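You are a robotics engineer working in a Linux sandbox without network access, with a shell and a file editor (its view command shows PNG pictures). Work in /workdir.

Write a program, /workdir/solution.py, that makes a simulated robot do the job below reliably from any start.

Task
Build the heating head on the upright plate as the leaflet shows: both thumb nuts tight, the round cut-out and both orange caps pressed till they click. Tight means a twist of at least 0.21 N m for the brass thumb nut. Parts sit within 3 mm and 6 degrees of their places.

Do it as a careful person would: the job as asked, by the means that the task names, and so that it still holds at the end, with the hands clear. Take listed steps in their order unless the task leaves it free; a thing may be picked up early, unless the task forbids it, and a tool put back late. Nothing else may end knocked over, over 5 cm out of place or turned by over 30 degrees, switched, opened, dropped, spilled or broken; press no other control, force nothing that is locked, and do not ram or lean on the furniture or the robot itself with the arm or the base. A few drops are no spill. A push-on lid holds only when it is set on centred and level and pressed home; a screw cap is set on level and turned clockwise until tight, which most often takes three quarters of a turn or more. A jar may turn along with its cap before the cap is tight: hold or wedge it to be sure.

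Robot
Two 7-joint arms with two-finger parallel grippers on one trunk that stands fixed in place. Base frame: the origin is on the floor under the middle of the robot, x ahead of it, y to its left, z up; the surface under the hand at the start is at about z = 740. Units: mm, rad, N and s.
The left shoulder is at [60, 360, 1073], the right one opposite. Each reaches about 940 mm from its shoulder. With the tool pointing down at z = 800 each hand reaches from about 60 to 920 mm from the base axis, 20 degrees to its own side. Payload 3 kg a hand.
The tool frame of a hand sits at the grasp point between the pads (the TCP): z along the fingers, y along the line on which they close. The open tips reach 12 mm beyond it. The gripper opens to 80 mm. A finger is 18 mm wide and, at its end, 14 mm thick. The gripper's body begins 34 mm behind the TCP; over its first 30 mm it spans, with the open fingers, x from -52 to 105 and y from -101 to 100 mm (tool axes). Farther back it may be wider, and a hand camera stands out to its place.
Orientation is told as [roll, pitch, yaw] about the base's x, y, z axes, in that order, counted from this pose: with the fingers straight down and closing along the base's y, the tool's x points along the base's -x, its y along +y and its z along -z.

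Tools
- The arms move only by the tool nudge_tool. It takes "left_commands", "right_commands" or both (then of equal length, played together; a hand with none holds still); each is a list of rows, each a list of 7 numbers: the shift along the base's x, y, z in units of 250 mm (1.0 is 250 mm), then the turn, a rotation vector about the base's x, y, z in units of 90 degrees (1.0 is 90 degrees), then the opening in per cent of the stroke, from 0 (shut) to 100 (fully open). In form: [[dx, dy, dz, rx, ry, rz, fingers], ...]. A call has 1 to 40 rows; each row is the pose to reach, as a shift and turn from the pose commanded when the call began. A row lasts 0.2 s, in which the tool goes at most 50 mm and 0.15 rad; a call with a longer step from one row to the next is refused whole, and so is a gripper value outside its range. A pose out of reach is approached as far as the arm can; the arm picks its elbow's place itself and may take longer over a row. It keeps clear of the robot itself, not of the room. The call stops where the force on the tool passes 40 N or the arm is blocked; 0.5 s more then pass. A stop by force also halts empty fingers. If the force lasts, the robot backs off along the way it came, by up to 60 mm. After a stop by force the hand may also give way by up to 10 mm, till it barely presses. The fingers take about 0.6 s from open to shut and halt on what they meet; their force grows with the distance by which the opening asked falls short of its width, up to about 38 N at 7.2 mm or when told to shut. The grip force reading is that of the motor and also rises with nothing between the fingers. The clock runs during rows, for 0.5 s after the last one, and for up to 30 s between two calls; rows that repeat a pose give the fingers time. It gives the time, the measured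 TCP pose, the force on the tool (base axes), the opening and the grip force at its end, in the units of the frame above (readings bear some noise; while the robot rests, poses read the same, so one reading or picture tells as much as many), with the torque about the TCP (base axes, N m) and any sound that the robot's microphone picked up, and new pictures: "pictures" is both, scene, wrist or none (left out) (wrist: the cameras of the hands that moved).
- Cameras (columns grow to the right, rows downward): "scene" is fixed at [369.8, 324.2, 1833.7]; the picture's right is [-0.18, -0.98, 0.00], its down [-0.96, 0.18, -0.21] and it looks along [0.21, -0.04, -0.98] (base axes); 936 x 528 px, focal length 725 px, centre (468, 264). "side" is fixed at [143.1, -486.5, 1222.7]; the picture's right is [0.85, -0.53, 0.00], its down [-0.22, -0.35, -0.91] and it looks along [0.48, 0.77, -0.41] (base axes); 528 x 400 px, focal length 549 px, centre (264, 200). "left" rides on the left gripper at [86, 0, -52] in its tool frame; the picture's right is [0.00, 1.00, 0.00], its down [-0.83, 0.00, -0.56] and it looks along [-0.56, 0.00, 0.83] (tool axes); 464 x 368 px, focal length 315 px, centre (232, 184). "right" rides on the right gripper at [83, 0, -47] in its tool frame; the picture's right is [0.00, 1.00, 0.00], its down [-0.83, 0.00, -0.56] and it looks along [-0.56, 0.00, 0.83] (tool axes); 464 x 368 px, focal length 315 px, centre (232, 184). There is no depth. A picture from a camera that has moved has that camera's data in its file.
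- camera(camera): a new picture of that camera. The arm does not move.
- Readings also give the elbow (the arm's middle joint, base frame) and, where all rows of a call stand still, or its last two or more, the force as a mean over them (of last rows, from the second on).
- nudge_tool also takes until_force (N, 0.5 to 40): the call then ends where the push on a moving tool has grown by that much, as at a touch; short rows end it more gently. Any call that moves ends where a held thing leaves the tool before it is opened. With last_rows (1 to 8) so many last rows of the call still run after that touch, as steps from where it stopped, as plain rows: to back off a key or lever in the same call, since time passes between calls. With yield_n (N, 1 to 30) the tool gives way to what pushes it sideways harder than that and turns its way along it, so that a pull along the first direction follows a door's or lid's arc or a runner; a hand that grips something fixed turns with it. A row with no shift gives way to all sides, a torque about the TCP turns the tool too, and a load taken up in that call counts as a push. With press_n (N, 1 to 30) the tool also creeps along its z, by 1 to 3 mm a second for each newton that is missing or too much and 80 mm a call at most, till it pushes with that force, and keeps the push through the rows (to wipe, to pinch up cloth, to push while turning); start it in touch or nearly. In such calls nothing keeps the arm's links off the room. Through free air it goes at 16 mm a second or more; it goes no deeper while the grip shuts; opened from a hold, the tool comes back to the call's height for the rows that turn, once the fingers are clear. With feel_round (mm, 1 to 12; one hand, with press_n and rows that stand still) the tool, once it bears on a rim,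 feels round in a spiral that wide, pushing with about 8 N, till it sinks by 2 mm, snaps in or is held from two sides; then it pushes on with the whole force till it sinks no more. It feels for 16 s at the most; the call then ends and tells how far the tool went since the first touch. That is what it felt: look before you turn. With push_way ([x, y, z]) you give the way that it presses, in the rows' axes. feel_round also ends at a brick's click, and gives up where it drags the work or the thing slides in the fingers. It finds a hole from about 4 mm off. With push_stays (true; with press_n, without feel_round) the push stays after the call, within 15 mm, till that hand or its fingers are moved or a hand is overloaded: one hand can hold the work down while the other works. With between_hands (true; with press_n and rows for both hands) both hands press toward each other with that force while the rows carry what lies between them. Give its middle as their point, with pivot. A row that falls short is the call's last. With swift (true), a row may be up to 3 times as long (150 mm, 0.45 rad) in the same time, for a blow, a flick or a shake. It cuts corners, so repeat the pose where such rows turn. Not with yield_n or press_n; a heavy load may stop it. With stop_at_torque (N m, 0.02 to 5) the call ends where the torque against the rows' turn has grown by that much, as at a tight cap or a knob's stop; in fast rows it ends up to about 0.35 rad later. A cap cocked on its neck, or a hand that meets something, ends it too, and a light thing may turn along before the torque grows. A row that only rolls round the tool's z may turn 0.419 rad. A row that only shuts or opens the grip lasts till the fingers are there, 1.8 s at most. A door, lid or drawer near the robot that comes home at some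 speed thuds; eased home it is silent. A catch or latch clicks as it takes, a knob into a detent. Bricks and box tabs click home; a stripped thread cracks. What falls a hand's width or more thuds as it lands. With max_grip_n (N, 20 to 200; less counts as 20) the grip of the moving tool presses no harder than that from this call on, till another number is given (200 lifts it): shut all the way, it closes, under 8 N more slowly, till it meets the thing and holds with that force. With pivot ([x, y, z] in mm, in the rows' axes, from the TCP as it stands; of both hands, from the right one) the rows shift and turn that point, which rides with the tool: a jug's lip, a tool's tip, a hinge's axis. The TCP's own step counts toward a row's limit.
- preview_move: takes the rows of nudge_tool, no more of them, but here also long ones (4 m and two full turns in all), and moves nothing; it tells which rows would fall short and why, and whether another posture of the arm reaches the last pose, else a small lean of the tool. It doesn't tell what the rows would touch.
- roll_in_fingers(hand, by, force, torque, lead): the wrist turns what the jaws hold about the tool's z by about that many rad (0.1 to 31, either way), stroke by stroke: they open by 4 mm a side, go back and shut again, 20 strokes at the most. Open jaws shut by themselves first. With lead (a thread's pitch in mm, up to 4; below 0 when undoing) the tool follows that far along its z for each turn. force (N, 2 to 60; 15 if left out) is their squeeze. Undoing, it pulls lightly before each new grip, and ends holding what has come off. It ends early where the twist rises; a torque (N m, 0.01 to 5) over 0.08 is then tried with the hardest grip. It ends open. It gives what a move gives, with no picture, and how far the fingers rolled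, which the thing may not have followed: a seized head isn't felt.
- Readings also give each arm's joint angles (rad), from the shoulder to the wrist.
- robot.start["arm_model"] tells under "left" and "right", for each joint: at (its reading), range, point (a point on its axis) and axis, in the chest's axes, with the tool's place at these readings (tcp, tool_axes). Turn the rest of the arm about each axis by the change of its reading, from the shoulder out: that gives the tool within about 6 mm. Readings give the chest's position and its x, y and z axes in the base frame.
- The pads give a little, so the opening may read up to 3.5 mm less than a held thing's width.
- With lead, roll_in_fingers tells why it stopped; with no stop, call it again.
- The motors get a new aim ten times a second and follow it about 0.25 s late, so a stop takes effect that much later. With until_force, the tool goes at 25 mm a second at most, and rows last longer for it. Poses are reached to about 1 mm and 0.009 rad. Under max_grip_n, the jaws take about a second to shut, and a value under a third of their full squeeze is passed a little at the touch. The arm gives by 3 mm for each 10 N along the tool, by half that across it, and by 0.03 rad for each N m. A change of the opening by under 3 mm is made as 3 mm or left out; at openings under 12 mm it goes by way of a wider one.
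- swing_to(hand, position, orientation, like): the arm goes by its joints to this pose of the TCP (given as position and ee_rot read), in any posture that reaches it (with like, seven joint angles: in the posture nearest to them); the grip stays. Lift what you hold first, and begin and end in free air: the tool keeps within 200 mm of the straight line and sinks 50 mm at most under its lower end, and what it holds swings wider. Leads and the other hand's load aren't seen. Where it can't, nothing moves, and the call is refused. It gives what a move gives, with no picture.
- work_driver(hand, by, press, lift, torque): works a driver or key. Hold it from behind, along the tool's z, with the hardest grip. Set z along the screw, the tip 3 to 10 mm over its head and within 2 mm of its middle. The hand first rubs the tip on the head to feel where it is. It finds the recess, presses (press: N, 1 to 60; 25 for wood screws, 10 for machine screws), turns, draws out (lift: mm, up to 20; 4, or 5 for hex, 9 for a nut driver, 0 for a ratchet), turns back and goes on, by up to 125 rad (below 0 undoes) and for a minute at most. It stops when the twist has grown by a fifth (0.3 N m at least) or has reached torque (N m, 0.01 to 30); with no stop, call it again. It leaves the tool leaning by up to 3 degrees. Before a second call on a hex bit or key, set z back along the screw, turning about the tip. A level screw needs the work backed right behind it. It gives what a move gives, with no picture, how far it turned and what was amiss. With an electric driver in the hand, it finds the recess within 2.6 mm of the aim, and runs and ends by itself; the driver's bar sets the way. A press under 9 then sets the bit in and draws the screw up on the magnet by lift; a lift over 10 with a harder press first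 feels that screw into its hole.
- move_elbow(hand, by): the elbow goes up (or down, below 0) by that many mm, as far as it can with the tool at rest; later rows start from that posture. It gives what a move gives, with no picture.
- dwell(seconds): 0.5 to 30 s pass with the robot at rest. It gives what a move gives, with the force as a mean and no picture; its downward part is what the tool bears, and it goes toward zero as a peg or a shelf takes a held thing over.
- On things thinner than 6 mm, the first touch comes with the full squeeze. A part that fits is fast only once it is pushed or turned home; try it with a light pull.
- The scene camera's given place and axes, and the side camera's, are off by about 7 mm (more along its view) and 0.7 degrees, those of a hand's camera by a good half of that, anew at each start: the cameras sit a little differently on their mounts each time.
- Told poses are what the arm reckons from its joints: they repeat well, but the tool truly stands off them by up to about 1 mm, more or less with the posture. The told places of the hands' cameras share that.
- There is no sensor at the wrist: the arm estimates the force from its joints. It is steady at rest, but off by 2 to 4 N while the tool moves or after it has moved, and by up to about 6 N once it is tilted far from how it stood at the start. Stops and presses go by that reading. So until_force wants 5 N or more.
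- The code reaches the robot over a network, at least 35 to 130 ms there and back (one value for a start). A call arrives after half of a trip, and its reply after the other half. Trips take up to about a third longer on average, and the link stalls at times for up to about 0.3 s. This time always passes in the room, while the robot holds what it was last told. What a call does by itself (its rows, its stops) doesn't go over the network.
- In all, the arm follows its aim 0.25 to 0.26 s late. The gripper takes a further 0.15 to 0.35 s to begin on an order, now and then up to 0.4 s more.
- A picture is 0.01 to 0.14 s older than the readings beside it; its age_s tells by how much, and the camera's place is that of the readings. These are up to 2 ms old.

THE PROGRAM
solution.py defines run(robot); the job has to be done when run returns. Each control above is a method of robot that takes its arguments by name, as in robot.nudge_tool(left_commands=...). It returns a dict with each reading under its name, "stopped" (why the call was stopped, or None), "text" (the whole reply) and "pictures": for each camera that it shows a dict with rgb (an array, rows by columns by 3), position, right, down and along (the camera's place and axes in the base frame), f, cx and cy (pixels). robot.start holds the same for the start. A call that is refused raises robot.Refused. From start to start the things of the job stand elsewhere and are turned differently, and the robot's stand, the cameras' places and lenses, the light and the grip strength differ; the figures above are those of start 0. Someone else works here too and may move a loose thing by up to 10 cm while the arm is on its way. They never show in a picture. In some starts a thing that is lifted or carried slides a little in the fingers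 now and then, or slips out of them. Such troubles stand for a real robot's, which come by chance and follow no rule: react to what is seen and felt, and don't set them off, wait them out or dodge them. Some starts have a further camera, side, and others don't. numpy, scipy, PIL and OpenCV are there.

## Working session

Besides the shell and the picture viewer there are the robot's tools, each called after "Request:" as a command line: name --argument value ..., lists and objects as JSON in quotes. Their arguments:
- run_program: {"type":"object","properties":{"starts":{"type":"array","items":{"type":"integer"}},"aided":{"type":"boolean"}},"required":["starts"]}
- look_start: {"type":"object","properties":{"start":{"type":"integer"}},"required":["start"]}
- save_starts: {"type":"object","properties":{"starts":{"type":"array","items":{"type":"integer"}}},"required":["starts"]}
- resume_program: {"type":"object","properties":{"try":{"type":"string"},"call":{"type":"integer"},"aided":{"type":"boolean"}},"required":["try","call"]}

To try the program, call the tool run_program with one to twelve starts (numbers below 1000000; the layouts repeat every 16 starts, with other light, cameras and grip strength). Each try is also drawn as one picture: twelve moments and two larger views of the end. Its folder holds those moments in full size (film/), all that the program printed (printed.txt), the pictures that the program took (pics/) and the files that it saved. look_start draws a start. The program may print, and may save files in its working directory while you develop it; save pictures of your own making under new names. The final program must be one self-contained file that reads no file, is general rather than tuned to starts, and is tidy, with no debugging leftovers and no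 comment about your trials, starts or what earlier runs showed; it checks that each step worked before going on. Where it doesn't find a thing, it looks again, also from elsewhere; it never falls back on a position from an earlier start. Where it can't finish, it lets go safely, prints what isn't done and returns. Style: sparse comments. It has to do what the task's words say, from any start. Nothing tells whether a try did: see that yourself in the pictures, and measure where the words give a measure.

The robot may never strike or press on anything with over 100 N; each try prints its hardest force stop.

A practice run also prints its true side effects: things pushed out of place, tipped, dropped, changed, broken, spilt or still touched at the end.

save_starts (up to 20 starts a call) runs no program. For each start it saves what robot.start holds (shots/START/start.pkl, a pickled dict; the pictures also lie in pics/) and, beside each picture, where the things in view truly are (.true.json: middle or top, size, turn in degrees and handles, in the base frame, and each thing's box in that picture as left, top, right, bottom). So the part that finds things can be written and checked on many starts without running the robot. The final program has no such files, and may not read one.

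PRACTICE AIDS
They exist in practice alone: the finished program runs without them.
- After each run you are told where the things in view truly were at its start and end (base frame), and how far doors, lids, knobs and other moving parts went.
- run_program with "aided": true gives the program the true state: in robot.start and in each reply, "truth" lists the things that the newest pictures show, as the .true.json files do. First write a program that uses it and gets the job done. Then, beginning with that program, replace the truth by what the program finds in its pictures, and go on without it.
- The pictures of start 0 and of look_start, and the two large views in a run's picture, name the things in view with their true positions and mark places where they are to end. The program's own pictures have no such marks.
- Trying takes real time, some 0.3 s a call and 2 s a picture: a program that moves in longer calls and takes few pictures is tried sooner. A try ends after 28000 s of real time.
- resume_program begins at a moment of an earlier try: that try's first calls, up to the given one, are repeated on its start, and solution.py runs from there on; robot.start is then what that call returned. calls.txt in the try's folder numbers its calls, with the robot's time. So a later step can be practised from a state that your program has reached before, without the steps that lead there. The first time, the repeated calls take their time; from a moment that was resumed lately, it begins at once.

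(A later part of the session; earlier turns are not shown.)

```bash
cd /workdir; tail -5 /tmp/n4.log; ls dev/*.pkl; wc -l src/*; cat src/g_job.py
```

```text
0.33 step 8392 syn/real [[0.1981, 0.0875], [0.1186, 0.0664]]
0.50 step 13173 syn/real [[0.1922, 0.0837], [0.123, 0.0673]]
0.67 step 18933 syn/real [[0.162, 0.0772], [0.0923, 0.0566]]
0.83 step 25848 syn/real [[0.1453, 0.0716], [0.0821, 0.0525]]
end 32366 [[0.1238, 0.0636], [0.0682, 0.0474]]
dev/n1.pkl
dev/n2.pkl
dev/n3.pkl
dev/n4.pkl
dev/t0.002.pkl
dev/t0.003.pkl
dev/t0.006.pkl
dev/t0.008.pkl
  335 src/a_shapes.py
  148 src/b_arm.py
  269 src/c_sight.py
  390 src/d_plan.py
  182 src/e_scene.py
  268 src/f_bench.py
  294 src/g_job.py
 1886 total


# ---------------------------------------------------------------- the job

@dataclass
class Step:
    """Where a part goes, in the plate's frame. It meets its guide at the height `entry`,
    and may be let go at most `fall` above its seat."""
    name: str
    seat: tuple
    entry: float
    guide: str
    fall: float


def pair(name, y, z, *rest):
    return [Step(name, (0, side * y, z), *rest) for side in (1, -1)]


STEPS = [
    Step("element", (0, 0, -61), 0, "plate", 10),
    Step("link", (0, WELL, -22), 0, "plate", 16), Step("sensor", (0, -WELL, -30), 0, "plate", 20),
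    *pair("bead", PIN, 3, 59, "element", 35), *pair("spacer", STUD, 0, 48, "plate", 25),
    Step("shield", (0, 0, 8), 49, "plate", 12), Step("pad", (0, 0, 20), 59, "plate", 10),
    Step("flange", (0, 0, 30), 59, "plate", 10),
    Step("tag", (0, STUD, 40), 48, "plate", 4), Step("washer", (0, -STUD, 40), 48, "plate", 4),
    *pair("nut", STUD, 42, 48, "plate", 5), Step("cutout", (0, 0, 36), 40, "flange", 0.3),
    *pair("bush", PIN, 32, 59, "element", 16), *pair("cap", PIN, 52, 59, "element", 0.3),
]
RACK_STEPS = {name: Step(name, seat, 34, "rack", 12)
              for name, seat in (("element", (30, 0, 4)), ("link", (-28, 22, 14)), ("sensor", (-28, 62, 6)))}
FASTENED = ("nut", "cutout", "cap")
STROKE, THREAD_PITCH, TWISTS, HARDEST_PRESS = 1.6, 1.0, (0.3, 0.23), 28.0


class Job(Bench):
    """Takes the parts and puts them in their places."""

    def pick(self, name):
        arm = self.arm
        part, views = self.locate(name)
        for _ in range(3):
            grasp = plan_grasp(part, self.terrain(part), self.kinematics)
            if not grasp:
                return self.drag(part)
            arm.opening, planned = grasp.opening, part.pose
            self.travel(self.cleared(raised(grasp.tool, 30), self.terrain()), grasp.tool)
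            views.append(self.look())
            if not self.still_there(part, views[-1:]):
                self.review(views[-1:], part)
                raise Setback(f"the {name} is no longer where it was")
            views = views[-1:] if norm(part.centre - Thing(name, planned).centre) > 1 else views
            fit([part], windows_on([part], views, self.things), RESTING, (2, 1.5, 1.2))
            moved = part.centre - Thing(name, planned).centre
            if norm(moved) < 2.5:
                return self.seize(part, pose(moved) @ grasp.tool, grasp)
        raise Setback(f"the {name} could not be measured")

    def seize(self, part, tool, grasp):
        arm = self.arm
        part.shunned = [*part.shunned, tool]
        self.move(raised(tool, 22))
        if self.lower(tool) > 2.5:
            raise Setback(f"the fingers met something on their way to the {part.name}")
        arm.grip(0)
        if arm.width < 1:
            arm.grip(grasp.opening)
            raise Setback(f"the fingers missed the {part.name}")
        self.loose.remove(part)
        self.held, part.held, part.gripped = part, True, arm.width
        part.firm = grasp.firm and -4.5 < arm.width - HOLDS[part.name].width < 1.5
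        part.pose = inverse(arm.pose) @ part.pose
        if part.firm:
            part.pose = squared_up(part.name, part.pose)
        if part.name in EITHER_WAY_UP and part.pose[2, 2] > 0:
            part.move(np.r_[0, 0, 0, np.pi * part.pose[:3, 1]])
        self.move(raised(arm.aim, 6), self.cleared(raised(arm.aim, 30), self.terrain()), step=8, rest=1)
        self.sight_held(self.look(), 0.0)

    def drag(self, part):
        """Slides a part out from where the hand has no room, under the shut fingertips."""
        path = plan_drag(part, self.terrain(part), self.kinematics)
        if path is None:
            part.shunned = [*part.shunned, self.arm.aim]
            raise Setback(f"there is no room to take the {part.name}")
        self.arm.opening, travel = 0, path[-1] @ inverse(path[0])
        self.travel(raised(path[0], 15), *path)
        self.lower(raised(path[0], -4), 1.5)
        self.move(travel @ self.arm.aim, step=6, press_n=7, push_way=[0, 0, -1])
        part.pose = travel @ part.pose
        self.withdraw()
        self.arm.opening = FULL_OPENING / 2

    def let_go(self, opening):
        part, self.held = self.held, None
        part.pose, part.held = self.arm.pose @ part.pose, False
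        self.arm.grip(min(opening, FULL_OPENING))
        self.withdraw()

    def set_down(self, use_rack):
        """Puts the held part where it can be taken afresh; a slender one goes into the rack if it can."""
        part, step = self.held, RACK_STEPS.get(self.held.name)
        place = self.choose_place(step) if use_rack and step and self.named("rack") else None
        if place is not None:
            self.insert(step, place)
        else:
            release = plan_set_down(part, self.arm.aim, self.terrain(), self.kinematics)
            if not release:
                raise Hopeless(f"there is no room to put the {part.name} down")
            self.travel(raised(release.tool, 15), release.tool)
            self.lower(raised(release.tool, -0.7), 2)
            self.let_go(release.opening)
        part.score, part.shunned = 1.0, []
        self.loose.append(part)

    def guide_frame(self, step):
        """The frame of the step's seat, as its guide tells it."""
        guide = self.named(step.guide)[0]
        return guide.pose @ inverse(guide.place)

    def choose_place(self, step):
        """The seat, turned so that the hand has most room; None if the part must be taken afresh."""
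        part, frame = self.held, self.guide_frame(step)
        lean = angle_between(part.pose[:3, 2], -Z)
        if not part.firm or lean > (65 * DEG if part.name in RACK_STEPS else HOLDS[part.name].lean + 8 * DEG):
            return None
        spins = [0] if part.name == "tag" else [0, 180] if part.name in LARGE else range(0, 360, 6)
        places = np.array([pose(step.seat) @ turn(Z, angle * DEG) for angle in spins])
        joints = self.kinematics.solve(frame @ places @ inverse(part.pose))[0]
        if part.name == "nut":
            costs = 10 * np.abs(joints[:, 6] - self.kinematics.high[6] + 0.42)
        else:
            costs = 0.1 * np.abs(joints[:, 6] - self.arm.joints[6])
        release = plan_release(part, frame @ places, self.terrain(), self.kinematics, step.fall, costs)
        if not release:
            return None
        return min(places, key=lambda place: gap(frame @ place, release.tool @ part.pose)[1])

    def insert(self, step, place):
        """Brings the held part over its guide by sight, lowers it and lets it go."""
        part, guide, views = self.held, self.named(step.guide)[0], []

        def tool_at(height):
            return self.guide_frame(step) @ shift(z=height - step.seat[2]) @ place @ inverse(part.pose)

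        hover = tool_at(step.entry + 25)
        aside = unit(hover[:3, 1] * (1, 1, 0)) * (part.gripped / 2 + 32) * (-1 if hover[0, 1] > 0 else 1)
        self.travel(self.cleared(pose(aside) @ hover, self.terrain()))
        for attempt in range(4):
            views = views[:1] + [self.look()]
            self.sight_held(views[-1])
            self.sight_head(views, guide)
            distance, angle = gap(self.arm.aim, tool_at(step.entry + 8))
            if attempt and distance < 3 and angle < 4 * DEG:
                break
            self.travel(tool_at(step.entry + 8))
        release = plan_release(part, [self.guide_frame(step) @ place], self.terrain(), self.kinematics, step.fall + 1)
        if not release or part.score < 0.25:
            part.firm = False
            raise Setback(f"the {part.name} has shifted in the fingers")
        self.move(tool_at(step.entry + 6))
        if part.name == "nut":
            self.screw(tool_at(step.entry - 1))
        elif part.name in FASTENED:
            self.click(release.tool)
        else:
            self.slide_in(release.tool)
        self.let_go(release.opening)
        part.place, part.pose = place, self.guide_frame(step) @ place

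    def feel_for_hole(self, force, radius):
        self.move(self.arm.aim, rest=3, press_n=force, feel_round=radius, push_way=[0, 0, -1])

    def slide_in(self, tool):
        if self.lower(tool) > 2.5:
            self.feel_for_hole(6, 4)
            if self.lower(raised(self.arm.aim, tool[2, 3] - self.arm.aim[2, 3])) > 3:
                raise Setback(f"the {self.held.name} did not go in")

    def click(self, tool):
        """Presses the held part down a millimetre at a time, till it is heard to snap in."""
        arm = self.arm
        arm.sounds, idle = "", arm.force[2]
        self.lower(tool, 1.5)
        while "snap" not in arm.sounds and arm.force[2] - idle < HARDEST_PRESS and arm.position[2] > tool[2, 3] - 3:
            self.move(raised(arm.aim, -1))
        if "snap" not in arm.sounds:
            self.move(raised(arm.pose, 1))
            self.feel_for_hole(22, 3)
        if "snap" not in arm.sounds:
            raise Setback(f"the {self.held.name} did not click")
        self.move(raised(arm.aim, -1))
        self.move(arm.pose)

    def screw(self, tool):
        """Starts the held nut on its stud and rolls it till it is tight; the open fingers never pass the pins."""
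        arm, nut, plate = self.arm, self.held, self.head[0].pose
        if not 0.3 < self.lower(raised(tool, -3), 1.5) < 6.5:
            raise Setback("the nut missed its stud")
        axis, yaw = (arm.aim @ nut.pose)[:3, 3] * (1, 1, 0), heading(arm.aim[:3, 1]) - np.pi / 2
        run_in = (yaw - heading(plate[:3, 0]) - np.pi / 2 - STROKE / 2 - 0.2) % np.pi + 0.2
        start, stalls = tool_pose(axis + Z * (plate[2, 3] + 53 + TIP), yaw - run_in), 0
        self.move(*[pose(axis - 0.4 * angle * Z) @ turn(Z, -angle) @ pose(-axis) @ arm.aim
                    for angle in np.arange(0, run_in + STROKE, 0.125)])
        for stroke in range(36):
            if arm.width < nut.gripped + 8:
                arm.grip(nut.gripped + 14)
            arm.move(start)
            arm.grip(0)
            self.check_grip()
            stalls = stalls + 1 if arm.roll(STROKE, THREAD_PITCH, np.interp(stroke, (24, 32), TWISTS)) else 0
            if stalls == 2:
                return
        arm.grip(0)
        nut.firm, nut.pose = False, inverse(arm.pose) @ pose(axis + Z * (plate[2, 3] + 47))
        raise Setback("the nut did not take the thread")

    def verify(self, part):
        """Makes sure by sight that a part that was let go sits in its seat."""
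        views = []
        for attempt in range(3):
            views += self.look_at(part.centre, NEAR + 1.2 * part.shape.radius, 2, views) if attempt else [self.look()]
            self.head.append(part)
            self.sight_head(views, self.head[0])
            self.head.remove(part)
            seat, windows = part.pose, windows_on([part], views[-2:], self.things)
            fit([part], windows, (0.7, 0.7, 3, 0.03, 0.03, 0.05), (4, 3, 2, 1.5, 1.2))
            part.score, area = agreement(part, windows)
            if part.score > 0.45 - 0.05 * attempt and area > 30 and gap(part.pose, seat)[0] < 3:
                return
        self.last_places[part.name] = part.centre
        self.review(views)
        raise Setback(f"the {part.name} is not in its seat")

    def do(self, step):
        """Tries a step till its part is seen, felt or heard to sit; one that will not go in is taken afresh."""
        failures, reason = 0, f"no way was found to hold the {step.name} for its place"
        for _ in range(30):
            try:
                part = self.held
                if not part:
                    failures = 0
                    self.pick(step.name)
                    continue
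                place = self.choose_place(step) if failures < 2 else None
                if place is None:
                    self.set_down(use_rack=failures < 4)
                    continue
                self.insert(step, place)
                if part.name not in FASTENED:
                    self.verify(part)
                part.score = 1.0
                return self.head.append(part)
            except Setback as setback:
                failures, reason = failures + 1, setback
                with suppress(Setback):
                    self.withdraw()
        raise Hopeless(reason)

    def prepare(self):
        """Parks the other arm and surveys the table, from another height if a fixture does not show."""
        other = Arm(self.robot, "right")
        if other.move(PARKED) and not other.swing(PARKED, other.joints):
            raise Hopeless("the right arm could not be parked")
        self.arm.opening = FULL_OPENING / 2
        for distance, needed in ((380, FIXTURES), (310, FIXTURES), (430, ("stand",))):
            with suppress(Setback):
                return self.survey(distance, needed)
        raise Hopeless("the upright plate was not found")

    def retire(self):
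        """Puts down whatever is still held and takes the hand away."""
        with suppress(Setback, Hopeless):
            if self.held:
                self.set_down(use_rack=False)
        with suppress(Setback):
            if self.held:
                self.lower(raised(self.arm.aim, TABLE - self.arm.aim[2, 3]))
                self.let_go(self.arm.width + 8)
        with suppress(Setback):
            self.travel(HOME)


def run(robot):
    job, remaining = Job(robot), list(STEPS)
    try:
        job.prepare()
        while remaining:
            job.do(remaining[0])
            del remaining[0]
    except (Hopeless, robot.Refused) as reason:
        print(f"Stopped: {reason}. Not fitted: {', '.join(step.name for step in remaining)}.")
    with suppress(robot.Refused):
        job.retire()
```

```bash
cd /workdir; cat src/f_bench.py
```

```text
# ---------------------------------------------------------------- the bench

UNSEEN, NEAR = 1002.0, 125.0
PARKED, HOME = tool_pose((300, -500, 1120)), tool_pose((450, 360, 1080))
MOUNT_SPREAD, ON_TABLE = (3, 3, 3, 0.015, 0.015, 0.015), (15, 15, 0.1, 0.001, 0.001, 1)
RESTING, NUDGED, SURE = (1.5, 1.5, 0.7, 0.04, 0.04, 0.05), (5, 5, 0.5, 0.02, 0.02, 0.2), 0.5


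class Setback(Exception):
    """A move or a look did not work out; the step is worth another try."""


class Hopeless(Exception):
    """The job cannot go on."""


def worktop_grid(columns, rows):
    """Points spread over the worktop, in the order of a winding path."""
    xs, ys = (np.linspace(low, high, 2 * count + 1)[1::2] for low, high, count in zip(*WORKTOP, (columns, rows)))
    return [np.array([x, y, TABLE]) for i, x in enumerate(xs) for y in ys[::(-1) ** (i + 1)]]


class Bench:
    """The working arm, and what is known of the things on the table."""

    def __init__(self, robot):
        self.robot, self.arm = robot, Arm(robot, "left")
        chest = pose(robot.start["chest position"], np.transpose(robot.start["chest axes"]))
        self.kinematics = Kinematics(robot.start["arm_model"]["left"], chest)
        self.camera = Camera(self.picture(), self.arm.pose)
        self.fixtures, self.head, self.loose, self.held = [], [], [], None
        self.clutter, self.caution, self.plate_rest, self.last_places = UNSEEN, 0.0, None, {}

    @property
    def things(self):
        return self.fixtures + self.head + self.loose

    @property
    def lowest(self):
        """The height that clears any loose part, should one stand where it isn't expected."""
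        tall_one = [thing.score for thing in [*self.things, *filter(None, [self.held])] if thing.name == "element"]
        return TABLE + (55 if max(tall_one, default=0) > SURE else 135) + self.caution

    def named(self, name):
        return [thing for thing in self.things if thing.name == name]

    def terrain(self, *without):
        return Terrain([thing for thing in self.things if thing not in without], self.clutter)

    # ------------------------------------------------------------ moving

    def check_grip(self, stopped=None):
        if self.held and ("left the tool" in str(stopped) or self.arm.width < 0.4 * self.held.gripped):
            name, self.held = self.held.name, None
            self.last_places[name] = self.arm.position
            raise Setback(f"the {name} slipped out of the fingers")

    def move(self, *waypoints, **options):
        """Tells why the move ended early, if it did. A part that leaves the hand is a setback."""
        stopped = self.arm.move(*waypoints, **options)
        self.check_grip(stopped)
        return stopped

    def load(self):
        """Points round the held part, in the tool frame."""
        return apply(self.held.pose, surface(*self.held.shape.corners[[0, -1]], 6)) if self.held else np.zeros((1, 3))

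    def route(self, goal, terrain):
        arm = self.arm
        return plan_route(arm.aim, arm.joints, goal, terrain, self.lowest, self.kinematics,
                          max(arm.opening, arm.width), self.load())

    def travel(self, goal, *onward):
        """Goes over everything to a pose in free air, with the elbow set for the poses that follow."""
        terrain = self.terrain()
        for attempt in range(2):
            if attempt:
                self.move(*self.route(HOME, terrain))
                self.arm.swing(self.arm.aim, self.kinematics.solve(self.arm.aim)[0][0])
            route = self.route(goal, terrain)
            landing = [raised(goal, 10)] if route[-1][2, 3] > goal[2, 3] + 20 else []
            stopped = self.move(*route) or self.set_elbow(np.array([goal, *onward]), terrain)
            stopped = stopped or self.move(*landing, goal, rest=1)
            if stopped == "off course" and gap(self.arm.pose, goal)[0] < 6:
                stopped = self.move(goal, rest=1)
            if stopped != "off course":
                break
        if stopped:
            self.caution = min(self.caution + 30, 90)
            self.move(pose(25 * unit(route[0][:3, 3] - self.arm.position) + 10 * Z) @ self.arm.aim, step=8)
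            raise Setback("the arm was stopped on its way")

    def cleared(self, tool, terrain):
        """The pose raised till the hand and its load have room."""
        lift = max(terrain.hand_lift(tool[None], self.arm.width, 0, 8, 8)[0], terrain.lift(tool[None], self.load(), 8)[0] + 8)
        return raised(tool, max(lift, 0))

    def set_elbow(self, tools, terrain):
        """Swivels the elbow in small steps, with the tool at rest, till the arm has room at these poses."""
        here, swivels = self.arm.aim, np.array([self.arm.joints[2], *SWIVELS])
        costs = strain(np.tile(tools, (len(swivels), 1, 1)), terrain, self.kinematics, swivels.repeat(len(tools)))
        costs = costs.reshape(len(swivels), -1).max(1) - (swivels == swivels[0])
        now, best = swivels[0], swivels[costs.argmin()]
        for swivel in np.linspace(now, best, 1 + int(np.ceil(abs(best - now) / 0.3)))[1:]:
            joints, room = self.kinematics.solve(here, swivel)
            if room[0] <= 0 or np.abs(joints - self.arm.joints).max() > 0.9 or not self.arm.swing(here, joints[0]):
                return "off course"
        return None

    def lower(self, goal, step=2.5):
        """Goes gently to a pose or to the first touch, and tells how far short it stopped."""
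        self.move(goal, step=step, until_force=6)
        return self.arm.position[2] - goal[2, 3]

    def withdraw(self):
        """Rises till the fingers are free to open and shut."""
        lift = self.terrain().hand_lift(self.arm.aim[None], 0, 40, 6, 8)[0]
        self.move(*[raised(self.arm.aim, height) for height in (4, 12, 25, max(lift, 45))], rest=1)

    # ------------------------------------------------------------ looking

    def picture(self):
        return self.robot.camera(camera="left")["pictures"]["left"]

    def look(self):
        return View(self.picture(), self.arm.pose, self.arm.width, self.camera)

    def go_to_see(self, target, distance, earlier=()):
        terrain = self.terrain()
        tool = plan_view(target, distance, terrain, self.lowest, self.kinematics, self.camera.pose, self.arm.aim,
                         [view.camera()[:3, 3] for view in earlier])
        if tool is not None:
            with suppress(Setback):
                self.travel(tool)
                return True
        return False

    def look_at(self, target, distance, count, earlier=()):
        """Views of a point from different sides."""
        views = []
        for _ in range(count):
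            if self.go_to_see(target, distance, [*earlier, *views]):
                views.append(self.look())
        return views

    def survey(self, distance, needed):
        """Finds the fixtures, measures how the camera sits on the hand, and lists the loose parts."""
        self.fixtures, self.head, self.loose, self.clutter = [], [], [], UNSEEN
        shots = []
        for target in worktop_grid(3, 5):
            self.go_to_see(target, distance)
            shots.append((self.picture(), self.arm.pose, self.arm.width))
        self.camera.balance([picture for picture, _, _ in shots])
        views = [View(*shot, self.camera) for shot in shots]
        self.find_fixtures(views, ("stand",))
        self.clutter = Search(views, self.fixtures).clutter().clip(TABLE + 130)
        close = self.look_at(self.named("stand")[0].pose[:3, 3] + PLATE_HEIGHT * Z, 190, 5)
        views += close
        self.find_fixtures(views, needed)
        stand = self.named("stand")[0]
        self.fixtures.remove(stand)
        self.fixtures.append(Thing("holder", stand.pose))
        self.head = [Thing("plate", stand.pose @ shift(z=PLATE_HEIGHT))]
        fit(self.head, windows_on(self.head, close, self.things), (2, 2, 0.5, 0.005, 0.02, 0.02))
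        self.plate_rest = self.head[0].pose
        search = Search(views, self.things)
        self.loose = search.find_parts()
        self.clutter = search.clutter()

    def find_fixtures(self, views, needed):
        search = Search(views, [])
        for name in FIXTURES:
            search.add(*search.find(name))
        self.fixtures = search.known
        if not all(self.named(name) for name in needed):
            raise Setback("a fixture was not found")
        for _ in range(2):
            for thing in self.fixtures:
                thing.pose = shift(*thing.pose[:2, 3], TABLE) @ turn(Z, heading(thing.pose[:3, 0]))
            fit(self.fixtures, windows_on(self.fixtures, views, [], detail=1), ON_TABLE, mount_spread=MOUNT_SPREAD)

    def still_there(self, part, views):
        """False if the views show that a part has gone; one that was only nudged is followed."""
        windows = windows_on([part], views, self.things, detail=2)
        (score, area), usual = agreement(part, windows), min(part.score, 0.7)
        if area < 60 or score > 0.8 * usual:
            return True
        before = part.pose
        fit([part], windows, NUDGED, (4, 3, 2, 1.5))
        if agreement(part, windows)[0] > max(score + 0.1, 0.8 * usual):
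            return True
        part.pose = before
        return score > 0.45 * usual

    def review(self, views, doubted=None):
        """Brings the list of loose parts into line with these views."""
        gone = []
        for part in self.loose:
            if part is doubted or not self.still_there(part, views):
                gone.append(part)
        self.loose = [part for part in self.loose if part not in gone]
        search = Search(views, self.things)
        found = search.find_parts()
        self.loose, self.clutter = self.loose + found, search.clutter(self.clutter)
        for part in gone:
            again = [new for new in found if new.name == part.name and norm(new.centre - part.centre) < 30]
            if again:
                again[0].shunned = part.shunned
            elif part.score > SURE:
                self.last_places[part.name] = part.centre

    def confirm(self, name, refuted):
        """Looks closely at the likely parts of a kind till one is borne out; gives it with those views."""
        for _ in range(6):
            guesses = [part for part in self.loose if part.name == name
                       and sum(norm(part.centre - place) < 12 for place in refuted) < 2]
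            if not guesses:
                return None
            guess = max(guesses, key=lambda part: part.score - 0.1 * len(part.shunned))
            views = self.look_at(guess.centre, NEAR + 1.2 * guess.shape.radius, 2)
            self.review(views, guess)
            least = SURE - 0.1 * any(norm(guess.centre - place) < 5 for place in refuted)
            for part in self.loose:
                if part.name == name and norm(part.centre - guess.centre) < 30 and part.score > least:
                    return part, views
            refuted.append(guess.centre)
        return None

    def locate(self, name):
        """A loose part and close views of it. One that is missing is looked for, first where it was last."""
        refuted, views = [], []
        found = self.confirm(name, refuted)
        for grid, distance in ((worktop_grid(4, 7), 260), (worktop_grid(5, 10), 190)):
            while grid and not found:
                last = self.last_places.get(name, self.head[0].centre)
                grid.sort(key=lambda point: -norm((point - last)[:2]) - norm((point - self.arm.position)[:2]) / 2)
                views = views[-2:] + self.look_at(grid.pop(), distance, 1, views[-2:])
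                self.review(views)
                found = self.confirm(name, refuted)
        if not found:
            raise Hopeless(f"the {name} was not found")
        return found

    def sight_head(self, views, guide):
        """Measures the plate together with all that is on it, then one piece on its own."""
        others = [*self.things, *filter(None, [self.held])]
        whole = Thing("head", self.plate_rest, shape=join([piece.shape.at(piece.place) for piece in self.head]))
        fit([whole], windows_on([whole], views, [other for other in others if other not in self.head], detail=2),
            (1.5, 1.5, 0.5, 0.004, 0.015, 0.015))
        for piece in self.head:
            piece.pose = whole.pose @ piece.place
        self.plate_rest = blend(self.plate_rest, whole.pose, 0.3)
        fit([guide], windows_on([guide], views, others), (0.7, 0.7, 0.3, 0.01, 0.02, 0.01), (2, 1.5, 1.2))

    def sight_held(self, view, gain=0.05):
        """Follows the held part if it has slid down or swung about the jaws, so that a new pose fits better."""
        part = self.held
        spread = (*(0.4 + 3 * np.abs(view.tool[2, :3]) * (1, 0, 1)), 0.01, 0.06, 0.01)
        windows = windows_on([part], [view], self.things, margin=16)
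        before, part.score = part.pose, agreement(part, windows)[0]
        fit([part], windows, spread, (4, 3, 2, 1.5, 1.2))
        score = agreement(part, windows)[0]
        if score > part.score + gain:
            part.score = score
        else:
            part.pose = before
```

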